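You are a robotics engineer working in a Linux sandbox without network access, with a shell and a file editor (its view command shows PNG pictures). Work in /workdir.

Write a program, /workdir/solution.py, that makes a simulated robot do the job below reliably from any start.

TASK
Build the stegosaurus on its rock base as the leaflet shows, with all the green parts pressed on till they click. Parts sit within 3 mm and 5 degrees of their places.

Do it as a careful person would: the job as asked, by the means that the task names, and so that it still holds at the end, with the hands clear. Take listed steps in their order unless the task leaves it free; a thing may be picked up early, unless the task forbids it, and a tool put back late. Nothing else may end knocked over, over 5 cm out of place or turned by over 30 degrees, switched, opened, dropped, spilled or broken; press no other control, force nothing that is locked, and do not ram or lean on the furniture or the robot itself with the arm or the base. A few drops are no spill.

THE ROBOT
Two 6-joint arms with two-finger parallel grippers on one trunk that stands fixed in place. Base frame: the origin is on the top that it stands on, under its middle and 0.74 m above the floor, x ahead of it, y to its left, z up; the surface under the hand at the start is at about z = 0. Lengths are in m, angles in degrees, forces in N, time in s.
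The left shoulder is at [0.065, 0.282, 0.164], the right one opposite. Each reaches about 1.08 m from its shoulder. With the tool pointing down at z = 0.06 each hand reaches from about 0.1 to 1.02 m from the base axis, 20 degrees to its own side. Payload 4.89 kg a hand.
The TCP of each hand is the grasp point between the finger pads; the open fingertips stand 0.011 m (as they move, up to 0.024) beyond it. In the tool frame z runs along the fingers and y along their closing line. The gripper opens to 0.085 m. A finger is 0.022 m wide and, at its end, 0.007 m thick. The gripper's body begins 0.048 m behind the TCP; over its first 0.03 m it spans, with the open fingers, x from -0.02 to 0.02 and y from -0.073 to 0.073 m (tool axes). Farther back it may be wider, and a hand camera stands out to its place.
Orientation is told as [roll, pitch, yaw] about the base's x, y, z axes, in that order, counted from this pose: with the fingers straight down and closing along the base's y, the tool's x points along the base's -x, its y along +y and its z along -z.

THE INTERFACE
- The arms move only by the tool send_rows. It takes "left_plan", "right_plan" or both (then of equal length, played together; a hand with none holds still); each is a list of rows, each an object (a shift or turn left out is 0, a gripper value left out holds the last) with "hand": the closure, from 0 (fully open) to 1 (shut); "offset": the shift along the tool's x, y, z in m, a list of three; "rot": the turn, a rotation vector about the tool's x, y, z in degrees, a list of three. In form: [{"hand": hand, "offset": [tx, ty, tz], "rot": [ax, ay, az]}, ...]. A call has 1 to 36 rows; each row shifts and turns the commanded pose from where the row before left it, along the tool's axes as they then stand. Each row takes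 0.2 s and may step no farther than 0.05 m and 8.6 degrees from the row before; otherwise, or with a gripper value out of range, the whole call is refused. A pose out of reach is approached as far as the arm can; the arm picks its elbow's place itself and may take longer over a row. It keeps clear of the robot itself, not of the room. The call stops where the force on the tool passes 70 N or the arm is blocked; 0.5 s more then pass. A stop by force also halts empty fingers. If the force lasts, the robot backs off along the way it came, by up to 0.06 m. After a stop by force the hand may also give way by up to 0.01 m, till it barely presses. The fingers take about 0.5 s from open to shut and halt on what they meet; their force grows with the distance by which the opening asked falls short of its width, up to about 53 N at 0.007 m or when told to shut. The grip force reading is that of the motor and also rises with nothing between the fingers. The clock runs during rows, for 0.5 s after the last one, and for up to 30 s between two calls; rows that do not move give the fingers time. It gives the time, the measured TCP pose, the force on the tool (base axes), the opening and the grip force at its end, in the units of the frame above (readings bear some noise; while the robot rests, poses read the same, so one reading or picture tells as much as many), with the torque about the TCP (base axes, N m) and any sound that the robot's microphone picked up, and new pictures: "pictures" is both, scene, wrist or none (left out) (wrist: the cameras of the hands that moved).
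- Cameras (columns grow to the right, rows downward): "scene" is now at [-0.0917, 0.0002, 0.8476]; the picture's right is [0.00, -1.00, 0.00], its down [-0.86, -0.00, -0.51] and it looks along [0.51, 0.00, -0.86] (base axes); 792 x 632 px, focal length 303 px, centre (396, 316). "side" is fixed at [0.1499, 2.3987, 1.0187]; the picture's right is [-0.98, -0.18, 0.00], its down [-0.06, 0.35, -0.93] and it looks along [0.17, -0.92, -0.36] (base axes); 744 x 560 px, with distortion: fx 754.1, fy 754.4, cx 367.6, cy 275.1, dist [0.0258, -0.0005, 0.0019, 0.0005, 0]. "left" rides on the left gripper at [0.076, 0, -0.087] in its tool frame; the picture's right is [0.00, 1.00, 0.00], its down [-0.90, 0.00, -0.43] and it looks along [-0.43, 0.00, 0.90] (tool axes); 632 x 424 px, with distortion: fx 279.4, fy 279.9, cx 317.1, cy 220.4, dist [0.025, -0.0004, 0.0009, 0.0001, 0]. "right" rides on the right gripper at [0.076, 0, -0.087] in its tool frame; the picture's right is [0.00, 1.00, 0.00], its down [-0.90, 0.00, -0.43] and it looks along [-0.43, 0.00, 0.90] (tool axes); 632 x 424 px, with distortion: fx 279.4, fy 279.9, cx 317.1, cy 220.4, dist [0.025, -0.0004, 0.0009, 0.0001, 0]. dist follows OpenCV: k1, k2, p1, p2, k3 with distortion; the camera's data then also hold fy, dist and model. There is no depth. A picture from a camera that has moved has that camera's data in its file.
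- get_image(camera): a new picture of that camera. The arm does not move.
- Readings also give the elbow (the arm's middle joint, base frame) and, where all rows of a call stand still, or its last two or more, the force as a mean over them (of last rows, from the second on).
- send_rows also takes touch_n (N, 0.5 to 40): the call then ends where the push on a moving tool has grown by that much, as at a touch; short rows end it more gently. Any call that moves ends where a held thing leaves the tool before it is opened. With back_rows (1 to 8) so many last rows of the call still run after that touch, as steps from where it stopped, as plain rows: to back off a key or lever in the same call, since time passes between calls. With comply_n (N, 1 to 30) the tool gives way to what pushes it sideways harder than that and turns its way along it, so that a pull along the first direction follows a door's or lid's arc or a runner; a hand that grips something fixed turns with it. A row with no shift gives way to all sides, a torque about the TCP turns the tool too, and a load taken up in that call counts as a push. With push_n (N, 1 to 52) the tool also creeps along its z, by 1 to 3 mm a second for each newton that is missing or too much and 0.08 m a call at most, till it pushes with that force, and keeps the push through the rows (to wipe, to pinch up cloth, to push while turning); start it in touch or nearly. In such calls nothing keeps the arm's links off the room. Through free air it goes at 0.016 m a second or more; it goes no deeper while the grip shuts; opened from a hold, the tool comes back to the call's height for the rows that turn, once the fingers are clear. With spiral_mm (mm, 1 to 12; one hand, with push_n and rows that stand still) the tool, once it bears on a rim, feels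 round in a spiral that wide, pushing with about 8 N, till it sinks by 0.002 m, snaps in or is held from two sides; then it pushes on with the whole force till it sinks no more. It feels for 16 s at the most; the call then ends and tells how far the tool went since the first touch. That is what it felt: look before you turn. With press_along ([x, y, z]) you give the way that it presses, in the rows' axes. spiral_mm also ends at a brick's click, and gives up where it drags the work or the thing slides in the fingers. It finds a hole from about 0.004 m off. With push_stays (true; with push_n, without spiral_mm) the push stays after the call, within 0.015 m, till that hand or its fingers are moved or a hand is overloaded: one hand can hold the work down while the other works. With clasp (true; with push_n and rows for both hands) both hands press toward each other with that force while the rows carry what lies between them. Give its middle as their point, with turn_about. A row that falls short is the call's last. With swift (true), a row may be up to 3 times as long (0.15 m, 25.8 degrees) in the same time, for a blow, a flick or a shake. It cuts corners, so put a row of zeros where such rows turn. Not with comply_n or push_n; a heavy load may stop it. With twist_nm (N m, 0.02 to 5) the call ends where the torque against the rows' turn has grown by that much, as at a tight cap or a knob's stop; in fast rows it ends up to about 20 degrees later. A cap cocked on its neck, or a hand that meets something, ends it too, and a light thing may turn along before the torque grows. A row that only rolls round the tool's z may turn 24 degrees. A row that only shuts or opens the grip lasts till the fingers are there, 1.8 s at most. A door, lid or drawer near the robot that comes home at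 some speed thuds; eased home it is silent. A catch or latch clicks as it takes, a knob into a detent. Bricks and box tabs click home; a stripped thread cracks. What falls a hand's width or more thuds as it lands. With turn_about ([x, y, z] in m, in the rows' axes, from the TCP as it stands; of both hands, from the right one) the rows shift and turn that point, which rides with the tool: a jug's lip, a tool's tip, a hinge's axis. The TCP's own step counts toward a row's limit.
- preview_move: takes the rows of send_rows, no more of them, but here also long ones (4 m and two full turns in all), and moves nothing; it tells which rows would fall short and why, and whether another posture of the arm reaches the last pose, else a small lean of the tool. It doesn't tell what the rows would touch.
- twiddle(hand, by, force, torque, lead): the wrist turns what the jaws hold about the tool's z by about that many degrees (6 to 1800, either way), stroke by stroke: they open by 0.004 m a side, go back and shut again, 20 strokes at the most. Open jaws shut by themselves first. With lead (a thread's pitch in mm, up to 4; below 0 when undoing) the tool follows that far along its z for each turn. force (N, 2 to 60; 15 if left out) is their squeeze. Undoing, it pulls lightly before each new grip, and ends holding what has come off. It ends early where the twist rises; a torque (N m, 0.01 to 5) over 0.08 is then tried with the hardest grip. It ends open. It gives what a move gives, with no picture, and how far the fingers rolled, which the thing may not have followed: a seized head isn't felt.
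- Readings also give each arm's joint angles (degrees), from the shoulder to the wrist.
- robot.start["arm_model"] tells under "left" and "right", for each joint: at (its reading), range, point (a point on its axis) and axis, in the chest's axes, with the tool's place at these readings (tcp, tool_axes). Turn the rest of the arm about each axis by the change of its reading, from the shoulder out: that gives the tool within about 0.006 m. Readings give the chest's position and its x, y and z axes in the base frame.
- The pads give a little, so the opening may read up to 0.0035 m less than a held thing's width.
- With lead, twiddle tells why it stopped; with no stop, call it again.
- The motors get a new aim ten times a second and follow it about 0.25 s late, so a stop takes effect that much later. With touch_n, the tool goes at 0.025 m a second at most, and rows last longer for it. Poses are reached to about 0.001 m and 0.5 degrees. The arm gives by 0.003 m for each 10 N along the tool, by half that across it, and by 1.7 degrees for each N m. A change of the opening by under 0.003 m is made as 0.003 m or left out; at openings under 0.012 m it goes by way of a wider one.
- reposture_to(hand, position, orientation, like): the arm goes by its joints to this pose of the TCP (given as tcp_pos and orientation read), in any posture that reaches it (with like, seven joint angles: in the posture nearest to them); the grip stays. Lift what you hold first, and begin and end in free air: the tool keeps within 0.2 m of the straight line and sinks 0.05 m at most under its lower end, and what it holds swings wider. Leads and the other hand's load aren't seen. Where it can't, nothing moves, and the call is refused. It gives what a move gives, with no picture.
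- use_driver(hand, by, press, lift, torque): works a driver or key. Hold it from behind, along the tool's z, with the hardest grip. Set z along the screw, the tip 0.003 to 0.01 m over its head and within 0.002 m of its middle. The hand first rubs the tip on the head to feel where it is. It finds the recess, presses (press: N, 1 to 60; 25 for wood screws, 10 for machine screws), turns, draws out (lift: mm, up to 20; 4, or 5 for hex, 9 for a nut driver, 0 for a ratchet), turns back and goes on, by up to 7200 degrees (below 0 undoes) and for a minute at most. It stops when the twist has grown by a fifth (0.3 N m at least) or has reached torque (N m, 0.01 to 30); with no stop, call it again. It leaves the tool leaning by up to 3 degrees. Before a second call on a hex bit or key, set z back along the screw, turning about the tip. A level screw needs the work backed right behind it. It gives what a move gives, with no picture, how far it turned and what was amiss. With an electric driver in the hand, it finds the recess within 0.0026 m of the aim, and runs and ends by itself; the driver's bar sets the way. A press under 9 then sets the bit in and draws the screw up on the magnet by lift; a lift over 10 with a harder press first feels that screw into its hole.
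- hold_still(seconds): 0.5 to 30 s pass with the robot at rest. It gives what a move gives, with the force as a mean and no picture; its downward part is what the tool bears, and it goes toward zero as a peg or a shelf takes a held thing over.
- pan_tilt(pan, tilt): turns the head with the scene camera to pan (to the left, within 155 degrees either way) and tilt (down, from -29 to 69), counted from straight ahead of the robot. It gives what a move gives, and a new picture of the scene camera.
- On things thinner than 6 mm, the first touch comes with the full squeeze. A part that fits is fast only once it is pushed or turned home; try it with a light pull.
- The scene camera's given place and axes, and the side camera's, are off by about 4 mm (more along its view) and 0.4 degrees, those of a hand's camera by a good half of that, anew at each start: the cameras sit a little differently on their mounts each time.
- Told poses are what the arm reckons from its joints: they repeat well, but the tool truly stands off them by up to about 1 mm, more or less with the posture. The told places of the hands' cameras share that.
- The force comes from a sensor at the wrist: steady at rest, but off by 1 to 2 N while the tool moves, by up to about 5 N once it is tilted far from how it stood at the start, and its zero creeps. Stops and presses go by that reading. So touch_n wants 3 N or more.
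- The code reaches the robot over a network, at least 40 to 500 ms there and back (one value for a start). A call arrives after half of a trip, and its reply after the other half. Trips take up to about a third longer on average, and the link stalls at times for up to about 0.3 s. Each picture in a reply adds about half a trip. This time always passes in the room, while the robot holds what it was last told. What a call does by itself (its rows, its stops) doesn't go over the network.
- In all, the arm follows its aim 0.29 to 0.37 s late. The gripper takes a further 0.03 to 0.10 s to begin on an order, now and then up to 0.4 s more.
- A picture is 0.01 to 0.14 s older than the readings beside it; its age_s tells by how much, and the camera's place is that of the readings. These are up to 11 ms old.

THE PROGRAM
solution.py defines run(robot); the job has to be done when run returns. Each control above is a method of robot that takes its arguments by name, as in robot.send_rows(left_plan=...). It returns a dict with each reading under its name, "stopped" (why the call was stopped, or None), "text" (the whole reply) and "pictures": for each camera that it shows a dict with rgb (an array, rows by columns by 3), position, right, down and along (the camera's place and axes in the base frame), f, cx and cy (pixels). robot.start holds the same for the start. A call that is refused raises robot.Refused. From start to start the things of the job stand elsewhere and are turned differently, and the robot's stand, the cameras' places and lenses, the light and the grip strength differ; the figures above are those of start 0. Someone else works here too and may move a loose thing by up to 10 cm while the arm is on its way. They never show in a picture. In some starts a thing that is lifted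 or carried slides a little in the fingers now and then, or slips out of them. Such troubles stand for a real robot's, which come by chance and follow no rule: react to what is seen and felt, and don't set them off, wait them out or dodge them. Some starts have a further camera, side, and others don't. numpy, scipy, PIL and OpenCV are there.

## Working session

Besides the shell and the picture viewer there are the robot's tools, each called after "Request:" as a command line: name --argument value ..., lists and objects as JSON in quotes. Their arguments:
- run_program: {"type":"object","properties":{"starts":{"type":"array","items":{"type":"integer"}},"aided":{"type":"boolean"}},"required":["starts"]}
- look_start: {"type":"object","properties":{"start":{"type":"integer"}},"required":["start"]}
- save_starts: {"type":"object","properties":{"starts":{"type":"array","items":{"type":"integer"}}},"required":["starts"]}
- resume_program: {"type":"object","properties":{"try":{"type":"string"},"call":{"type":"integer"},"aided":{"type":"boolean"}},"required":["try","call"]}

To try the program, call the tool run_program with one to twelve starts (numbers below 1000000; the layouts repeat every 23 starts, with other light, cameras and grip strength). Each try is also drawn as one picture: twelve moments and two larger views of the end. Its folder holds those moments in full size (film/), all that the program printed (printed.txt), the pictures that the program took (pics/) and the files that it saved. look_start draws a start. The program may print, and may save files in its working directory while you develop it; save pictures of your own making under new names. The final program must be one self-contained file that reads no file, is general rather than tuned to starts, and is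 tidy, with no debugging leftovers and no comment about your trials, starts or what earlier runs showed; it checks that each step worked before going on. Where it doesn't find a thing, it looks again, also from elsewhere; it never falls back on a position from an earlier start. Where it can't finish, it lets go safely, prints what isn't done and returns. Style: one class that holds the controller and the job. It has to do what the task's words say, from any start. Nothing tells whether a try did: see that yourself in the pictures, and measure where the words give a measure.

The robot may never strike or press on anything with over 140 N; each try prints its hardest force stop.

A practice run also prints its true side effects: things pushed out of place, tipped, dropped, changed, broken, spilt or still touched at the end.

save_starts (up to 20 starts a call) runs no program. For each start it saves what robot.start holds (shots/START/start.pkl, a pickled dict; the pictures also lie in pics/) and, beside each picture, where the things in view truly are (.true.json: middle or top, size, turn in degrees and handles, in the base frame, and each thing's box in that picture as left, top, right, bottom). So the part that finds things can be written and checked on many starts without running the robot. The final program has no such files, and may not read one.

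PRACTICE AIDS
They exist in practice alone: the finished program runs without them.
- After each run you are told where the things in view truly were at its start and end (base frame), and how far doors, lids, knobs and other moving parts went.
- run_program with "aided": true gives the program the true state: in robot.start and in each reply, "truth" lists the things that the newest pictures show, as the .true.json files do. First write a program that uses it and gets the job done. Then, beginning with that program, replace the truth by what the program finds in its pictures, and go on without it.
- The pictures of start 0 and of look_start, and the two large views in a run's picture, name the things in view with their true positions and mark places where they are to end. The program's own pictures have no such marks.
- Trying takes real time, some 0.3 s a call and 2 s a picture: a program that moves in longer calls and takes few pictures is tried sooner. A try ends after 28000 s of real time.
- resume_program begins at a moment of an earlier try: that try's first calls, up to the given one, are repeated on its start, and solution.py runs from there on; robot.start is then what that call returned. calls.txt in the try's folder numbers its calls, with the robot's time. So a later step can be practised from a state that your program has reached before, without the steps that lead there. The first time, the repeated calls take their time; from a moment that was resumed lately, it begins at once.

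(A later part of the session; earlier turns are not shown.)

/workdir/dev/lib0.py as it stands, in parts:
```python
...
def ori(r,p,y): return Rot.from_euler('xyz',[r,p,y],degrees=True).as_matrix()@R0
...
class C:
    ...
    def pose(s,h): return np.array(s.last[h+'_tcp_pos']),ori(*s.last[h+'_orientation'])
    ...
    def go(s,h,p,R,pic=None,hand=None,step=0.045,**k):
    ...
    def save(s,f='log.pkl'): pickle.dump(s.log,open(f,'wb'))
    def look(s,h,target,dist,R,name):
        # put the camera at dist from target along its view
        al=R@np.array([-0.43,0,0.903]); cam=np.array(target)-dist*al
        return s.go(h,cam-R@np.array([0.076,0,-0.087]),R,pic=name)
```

View /tmp/a.png

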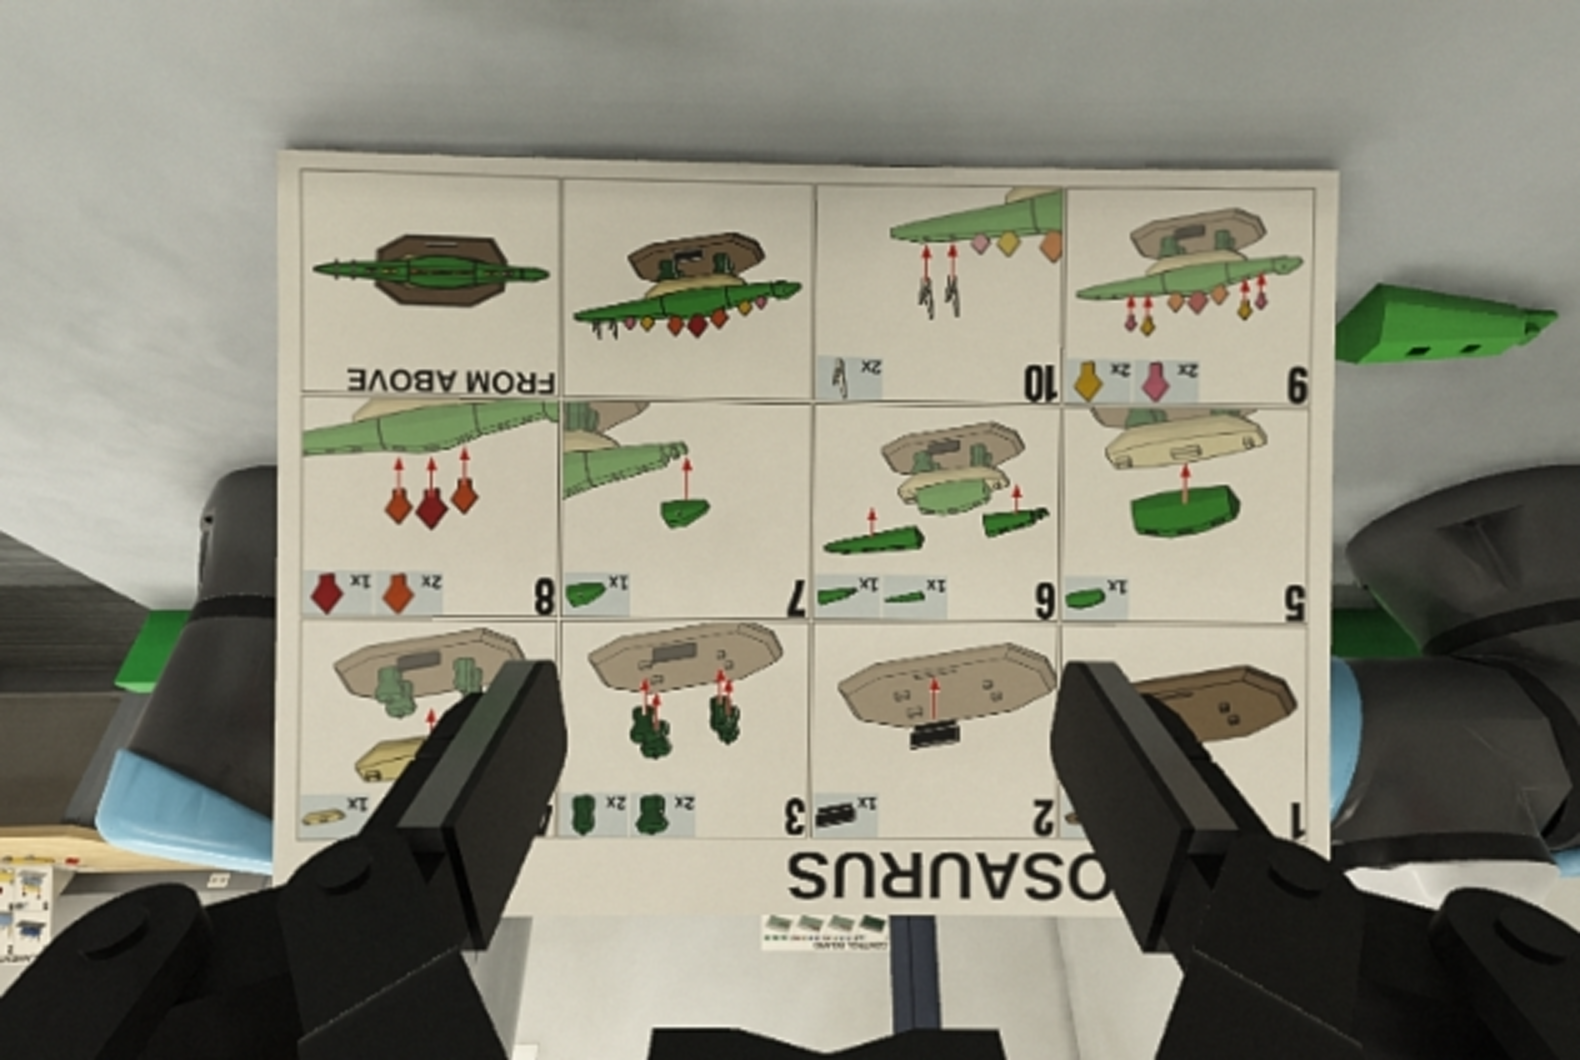

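View /tmp/m.png

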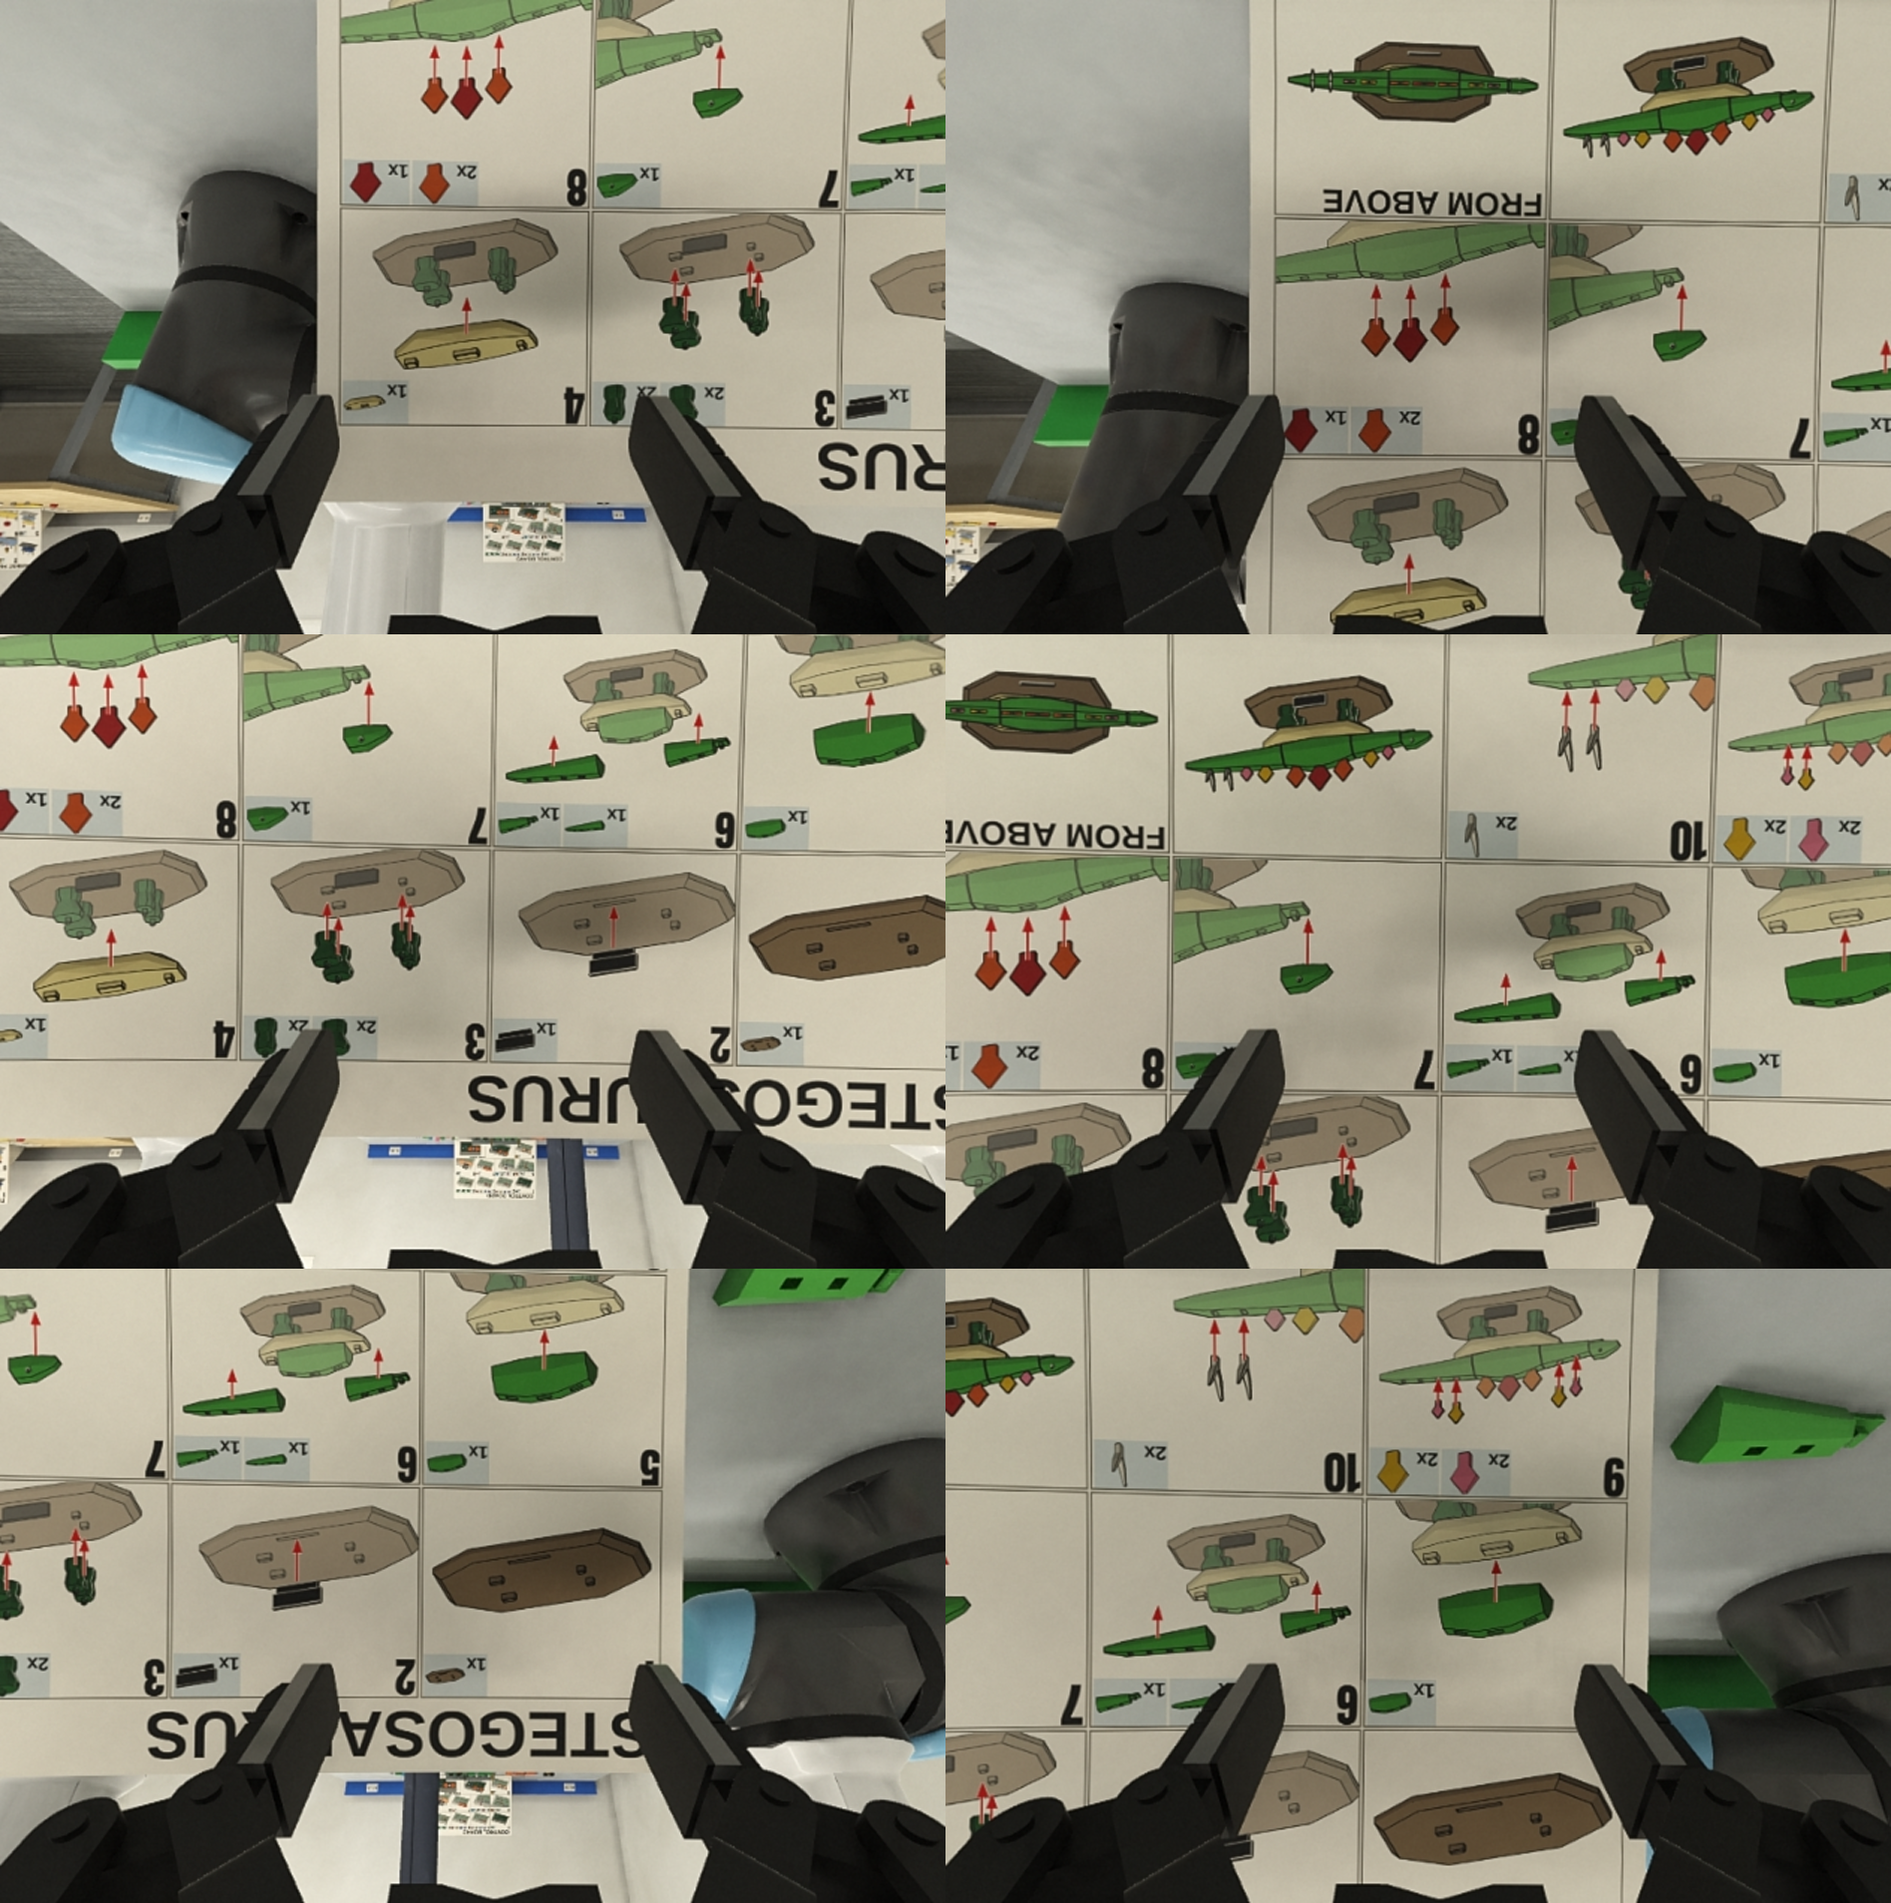

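```bash
cd /workdir; cat dev/lib0.py > solution.py; cat >> solution.py <<'E'
def run(robot):
    c=C(robot)
    def view(h,name,t,yaw,pitch,zt):
        R=ori(0,pitch,yaw)
        al=R@np.array([-0.43,0,0.903]); off=R@np.array([0.076,0,-0.087])
        d=(zt+off[2]-t[2])/-al[2]
        c.look(h,t,d,R,name)
    c.go('left',[0.5,0.45,0.3],ori(0,0,0))
    T={'base':[0.516,-0.071,0.02],'belly':[0.529,-0.34,0.025],'back':[0.45,-0.283,0.02],'legs':[0.615,-0.277,0.02],'head':[0.32,-0.42,0.01],'neck':[0.255,-0.244,0.014]}
    for yaw,pitch in ((0,25),(0,-15),(90,0),(160,-15),(-90,0)):
        p,_=c.pose('right'); c.go('right',[0.52,-0.3,0.16],ori(0,0,yaw))
        for n,t in T.items():
            if n=='neck' and (yaw,pitch) not in ((0,25),(90,0),(160,-15)): continue
            if n=='base' and yaw==0 and pitch<0: continue
            view('right',n,t,yaw,pitch,(0.085 if n!='base' else 0.1)+(0.0 if pitch<=0 else -0.005))
    c.go('right',[0.5,-0.4,0.3],ori(0,0,0))
    T={'rack':[0.535,0.25,0.02],'rack2':[0.52,0.37,0.02],'tail':[0.425,0.21,0.01]}
    for yaw,pitch in ((0,25),(0,-15),(90,0),(-90,0),(-170,-15)):
        c.go('left',[0.55,0.3,0.16],ori(0,0,yaw))
        for n,t in T.items():
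            if n=='tail' and yaw==0 and pitch<0: continue
            view('left',n,t,yaw,pitch,0.09)
    c.save()
E
```

```text
(no output)
```

Request:
run_program --starts '[0]' --aided true

```text
start 0: the program ran to its end; ended at 88 s after 94 calls; force stops 0; side effects: none; picture: runs/005_start0/film.png
truly, at the start (base frame, m): rock base middle [0.516, -0.071, 0.011], turned 69.0 degrees; model belly middle [0.529, -0.34, 0.016], turned 89.0 degrees; red back plate middle [0.563, 0.315, 0.03], turned 100.0 degrees; orange back plate middle [0.521, 0.206, 0.026], turned 100.0 degrees; orange back plate middle [0.496, 0.354, 0.026], turned 100.0 degrees; yellow back plate middle [0.572, 0.266, 0.023], turned 100.0 degrees; pink back plate middle [0.504, 0.305, 0.02], turned 100.0 degrees; yellow back plate middle [0.512, 0.256, 0.023], turned 100.0 degrees; pink back plate middle [0.555, 0.364, 0.02], turned 100.0 degrees; tail spike middle [0.487, 0.404, 0.024], turned 100.0 degrees; tail spike middle [0.547, 0.413, 0.024], turned 100.0 degrees; title plaque middle [0.58, 0.216, 0.018], turned 100.0 degrees; thin leg middle [0.652, -0.187, 0.022], turned 89.0 degrees; thin leg middle [0.589, -0.277, 0.022], turned 115.0 degrees; thick leg middle [0.642, -0.277, 0.022], turned 88.0 degrees; thick leg middle [0.51, -0.467, 0.022], turned 90.0 degrees
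truly, at the end (base frame, m): rock base middle [0.516, -0.071, 0.011], turned 69.0 degrees; model belly middle [0.528, -0.309, 0.016], turned 90.0 degrees; red back plate middle [0.563, 0.315, 0.03], turned 100.0 degrees; orange back plate middle [0.521, 0.206, 0.026], turned 100.0 degrees; orange back plate middle [0.496, 0.354, 0.026], turned 100.0 degrees; yellow back plate middle [0.572, 0.266, 0.023], turned 100.0 degrees; pink back plate middle [0.504, 0.305, 0.02], turned 100.0 degrees; yellow back plate middle [0.512, 0.256, 0.023], turned 100.0 degrees; pink back plate middle [0.555, 0.364, 0.02], turned 100.0 degrees; tail spike middle [0.487, 0.404, 0.024], turned 100.0 degrees; tail spike middle [0.547, 0.413, 0.024], turned 100.0 degrees; title plaque middle [0.58, 0.216, 0.018], turned 100.0 degrees; thin leg middle [0.652, -0.187, 0.022], turned 89.0 degrees; thin leg middle [0.589, -0.277, 0.022], turned 115.0 degrees; thick leg middle [0.642, -0.277, 0.022], turned 88.0 degrees; thick leg middle [0.51, -0.467, 0.022], turned 90.0 degrees
, 5.6, 0.0, 112.5, 118.0, 90.1, -1.6] 61.2
left [0.5656 0.25   0.09  ] [ 0. 25.  0.] -> [0.5662, 0.2501, 0.0899] [0.2, 24.9, 0.0] [3.4, 26.0, 0.0, 93.8, 94.8, 88.8, 3.2] 62.7
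left [0.5506 0.37   0.09  ] [ 0. 25.  0.] -> [0.5506, 0.3701, 0.0893] [-0.6, 24.9, -0.2] [-8.4, 21.6, 0.0, 100.6, 97.4, 93.1, -7.8] 64.2
left [0.4556 0.21   0.09  ] [ 0. 25.  0.] -> [0.455, 0.2098, 0.0896] [0.4, 25.1, 0.4] [8.7, 15.2, 0.0, 109.6, 99.9, 86.6, 8.2] 66.0
left [0.55 0.3  0.16] [0. 0. 0.] -> [0.5509, 0.3007, 0.1604] [-0.2, 0.1, 0.0] [-1.8, 5.6, 0.0, 112.5, 117.9, 89.8, -1.9] 67.6
left [0.5163 0.25   0.09  ] [  0. -15.   0.] -> [0.5165, 0.2497, 0.0895] [0.1, -15.2, 0.0] [5.3, 6.2, 0.0, 131.3, 152.7, 91.5, 5.1] 69.0
left [0.5013 0.37   0.09  ] [  0. -15.   0.] -> [0.5009, 0.37, 0.0895] [-0.1, -15.2, 0.0] [-13.2, -0.3, 0.0, 138.3, 152.7, 86.5, -12.7] 70.4
left [0.55 0.3  0.16] [ 0.  0. 90.] -> [0.5505, 0.2992, 0.16] [0.1, -0.3, 89.7] [-1.4, 5.7, 0.0, 112.4, 118.1, 90.3, 88.2] 73.6
left [0.535  0.2512 0.09  ] [ 0.  0. 90.] -> [0.5352, 0.2515, 0.0908] [0.1, 0.1, 90.1] [4.1, 11.3, 0.0, 118.0, 129.1, 89.9, 94.2] 74.7
left [0.52   0.3712 0.09  ] [ 0.  0. 90.] -> [0.5194, 0.3719, 0.0897] [0.0, 0.4, 90.1] [-11.1, 5.9, 0.0, 124.6, 130.5, 89.6, 79.0] 76.2
left [0.425  0.2065 0.09  ] [ 0.  0. 90.] -> [0.4248, 0.2059, 0.0892] [-0.1, -0.1, 90.1] [12.0, 0.8, 0.0, 130.3, 131.2, 90.2, 102.2] 78.0
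left [0.55 0.3  0.16] [  0.   0. -90.] -> [0.4818, 0.2486, 0.1214] [-0.2, 0.0, 170.3] [5.1, 2.0, 0.0, 123.1, 125.1, 90.2, 175.4] 81.0
left [0.535  0.2488 0.09  ] [  0.   0. -90.] -> [0.4827, 0.2497, 0.1215] [-0.2, 0.0, 170.2] [5.0, 2.0, 0.0, 123.0, 125.1, 90.2, 175.2] 82.0
left [0.52   0.3688 0.09  ] [  0.   0. -90.] -> [0.483, 0.2507, 0.1214] [0.3, 0.1, 170.7] [4.6, 1.9, 0.0, 123.2, 125.2, 89.7, 175.2] 83.0
left [0.425  0.2135 0.09  ] [  0.   0. -90.] -> [0.4827, 0.2518, 0.1203] [0.3, 0.1, 170.7] [4.4, 1.9, 0.0, 123.4, 125.3, 89.7, 175.1] 84.0
left [0.55 0.3  0.16] [   0.    0. -170.] -> [0.486, 0.2562, 0.1222] [0.4, -0.5, 171.7] [3.8, 2.1, 0.0, 122.6, 124.2, 89.7, 175.5] 85.1
left [0.5534 0.2532 0.09  ] [   0.  -15. -170.] -> [0.489, 0.2575, 0.1215] [0.9, -0.9, 171.7] [3.3, 2.7, 0.0, 122.1, 123.8, 89.2, 175.0] 86.0
left [0.5384 0.3732 0.09  ] [   0.  -15. -170.] -> [0.5051, 0.2977, 0.1111] [1.4, -5.4, 177.3] [-2.0, 5.9, 0.0, 119.2, 119.5, 89.1, 175.3] 87.2
left [0.4518 0.2147 0.09  ] [   0.  -15. -170.] -> [0.5041, 0.2967, 0.11] [1.8, -5.8, 177.2] [-2.1, 6.0, 0.0, 119.1, 119.2, 88.7, 175.2] 88.3
```

```bash
cd /workdir; cat > dev/mont.py <<'E'
import pickle,cv2,numpy as np,sys
def load(run): return pickle.load(open(f'/workdir/runs/{run}/log.pkl','rb'))
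def grid(ims,nc,out='/tmp/m.png'):
    h=max(i.shape[0] for i in ims);w=max(i.shape[1] for i in ims)
    ims=[cv2.copyMakeBorder(i,0,h-i.shape[0],0,w-i.shape[1],0) for i in ims]
    while len(ims)%nc: ims.append(np.zeros_like(ims[0]))
    cv2.imwrite(out,np.vstack([np.hstack(ims[i:i+nc]) for i in range(0,len(ims),nc)]))
def show(L,idx,crop=None,z=1,nc=2,out='/tmp/m.png',gamma=1):
    ims=[]
    for i in idx:
        im=L[i][2]['rgb'][...,::-1]
        if crop: im=im[crop[1]:crop[3],crop[0]:crop[2]]
        im=((im/255.)**gamma*255).astype(np.uint8)
        im=cv2.resize(im,None,fx=z,fy=z,interpolation=cv2.INTER_CUBIC)
        cv2.putText(im,str(i),(5,25),0,0.8,(0,0,255),2); ims.append(im)
    grid(ims,nc,out)
E
python3 - <<'E'
import sys;sys.path.insert(0,'dev')
from mont import *
L=load('005_start0')
print([(i,l[0]) for i,l in enumerate(L)])
show(L,[0,1,2,3,4,5],None,1.4,2,gamma=0.8)
E
```

```text
[(0, 'base'), (1, 'belly'), (2, 'back'), (3, 'legs'), (4, 'head'), (5, 'neck'), (6, 'belly'), (7, 'back'), (8, 'legs'), (9, 'head'), (10, 'base'), (11, 'belly'), (12, 'back'), (13, 'legs'), (14, 'head'), (15, 'neck'), (16, 'base'), (17, 'belly'), (18, 'back'), (19, 'legs'), (20, 'head'), (21, 'neck'), (22, 'base'), (23, 'belly'), (24, 'back'), (25, 'legs'), (26, 'head'), (27, 'rack'), (28, 'rack2'), (29, 'tail'), (30, 'rack'), (31, 'rack2'), (32, 'rack'), (33, 'rack2'), (34, 'tail'), (35, 'rack'), (36, 'rack2'), (37, 'tail'), (38, 'rack'), (39, 'rack2'), (40, 'tail')]
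```

View /tmp/m.png

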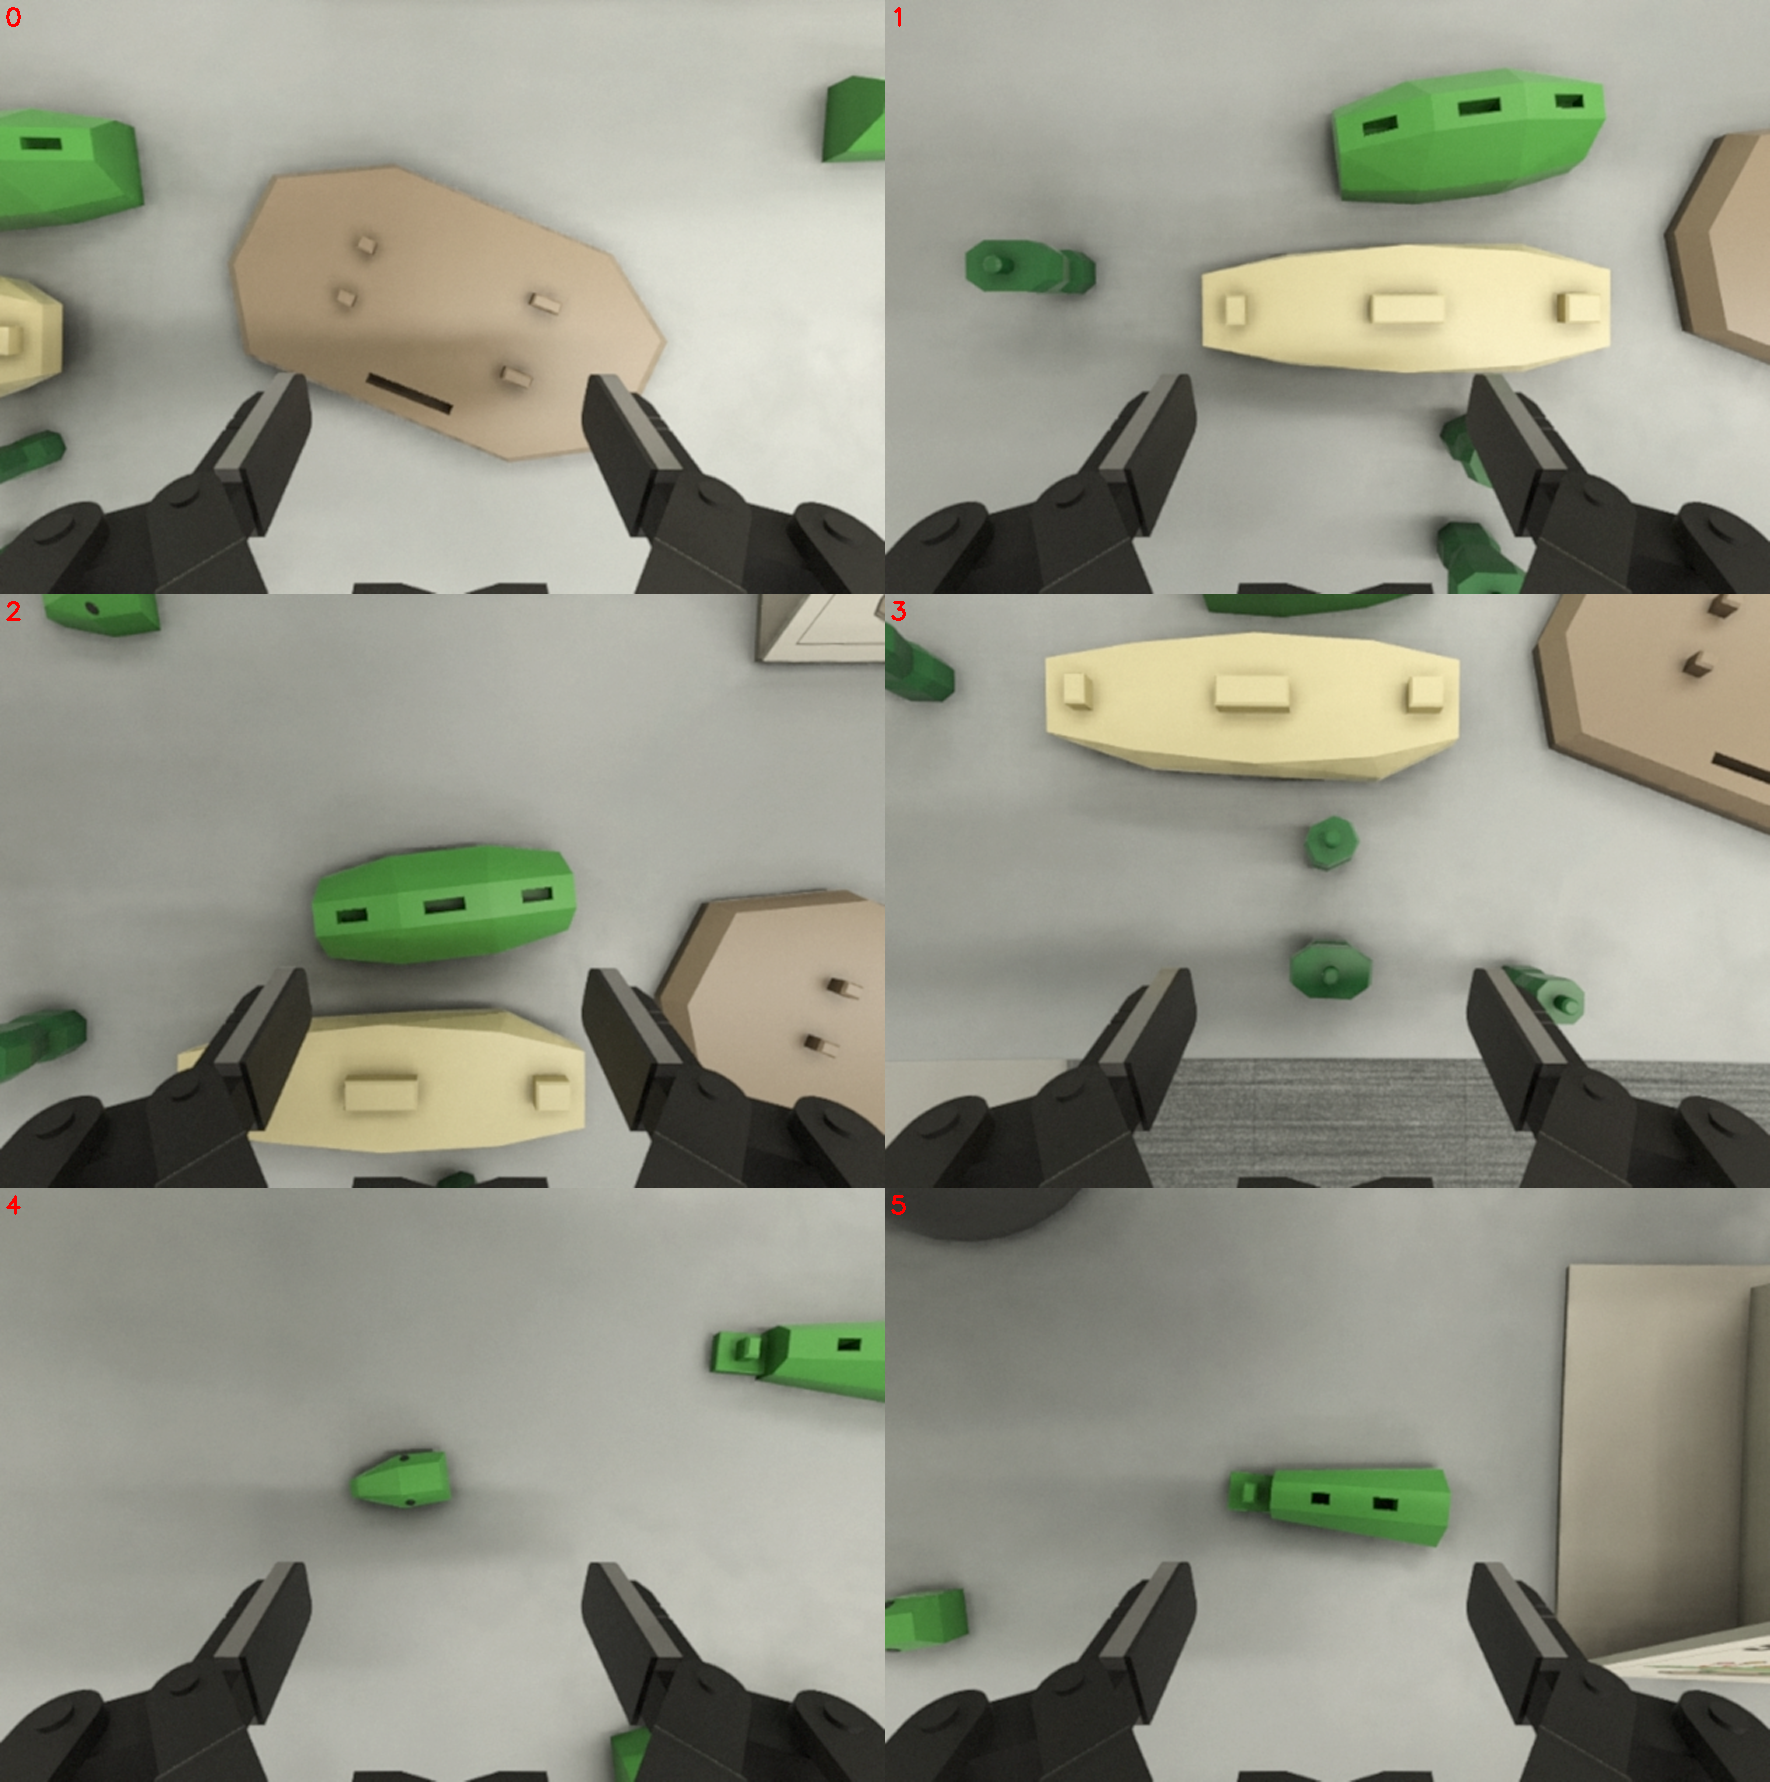

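```bash
cd /workdir; python3 - <<'E'
import sys;sys.path.insert(0,'dev')
from mont import *
L=load('005_start0')
show(L,[6,7,8,9,13,15,19,21],(156,100,476,320),2.6,2,gamma=0.7)
show(L,[27,28,29,30,31,33],None,1.4,2,'/tmp/a.png',gamma=0.8)
E
```

```text
(no output)
```

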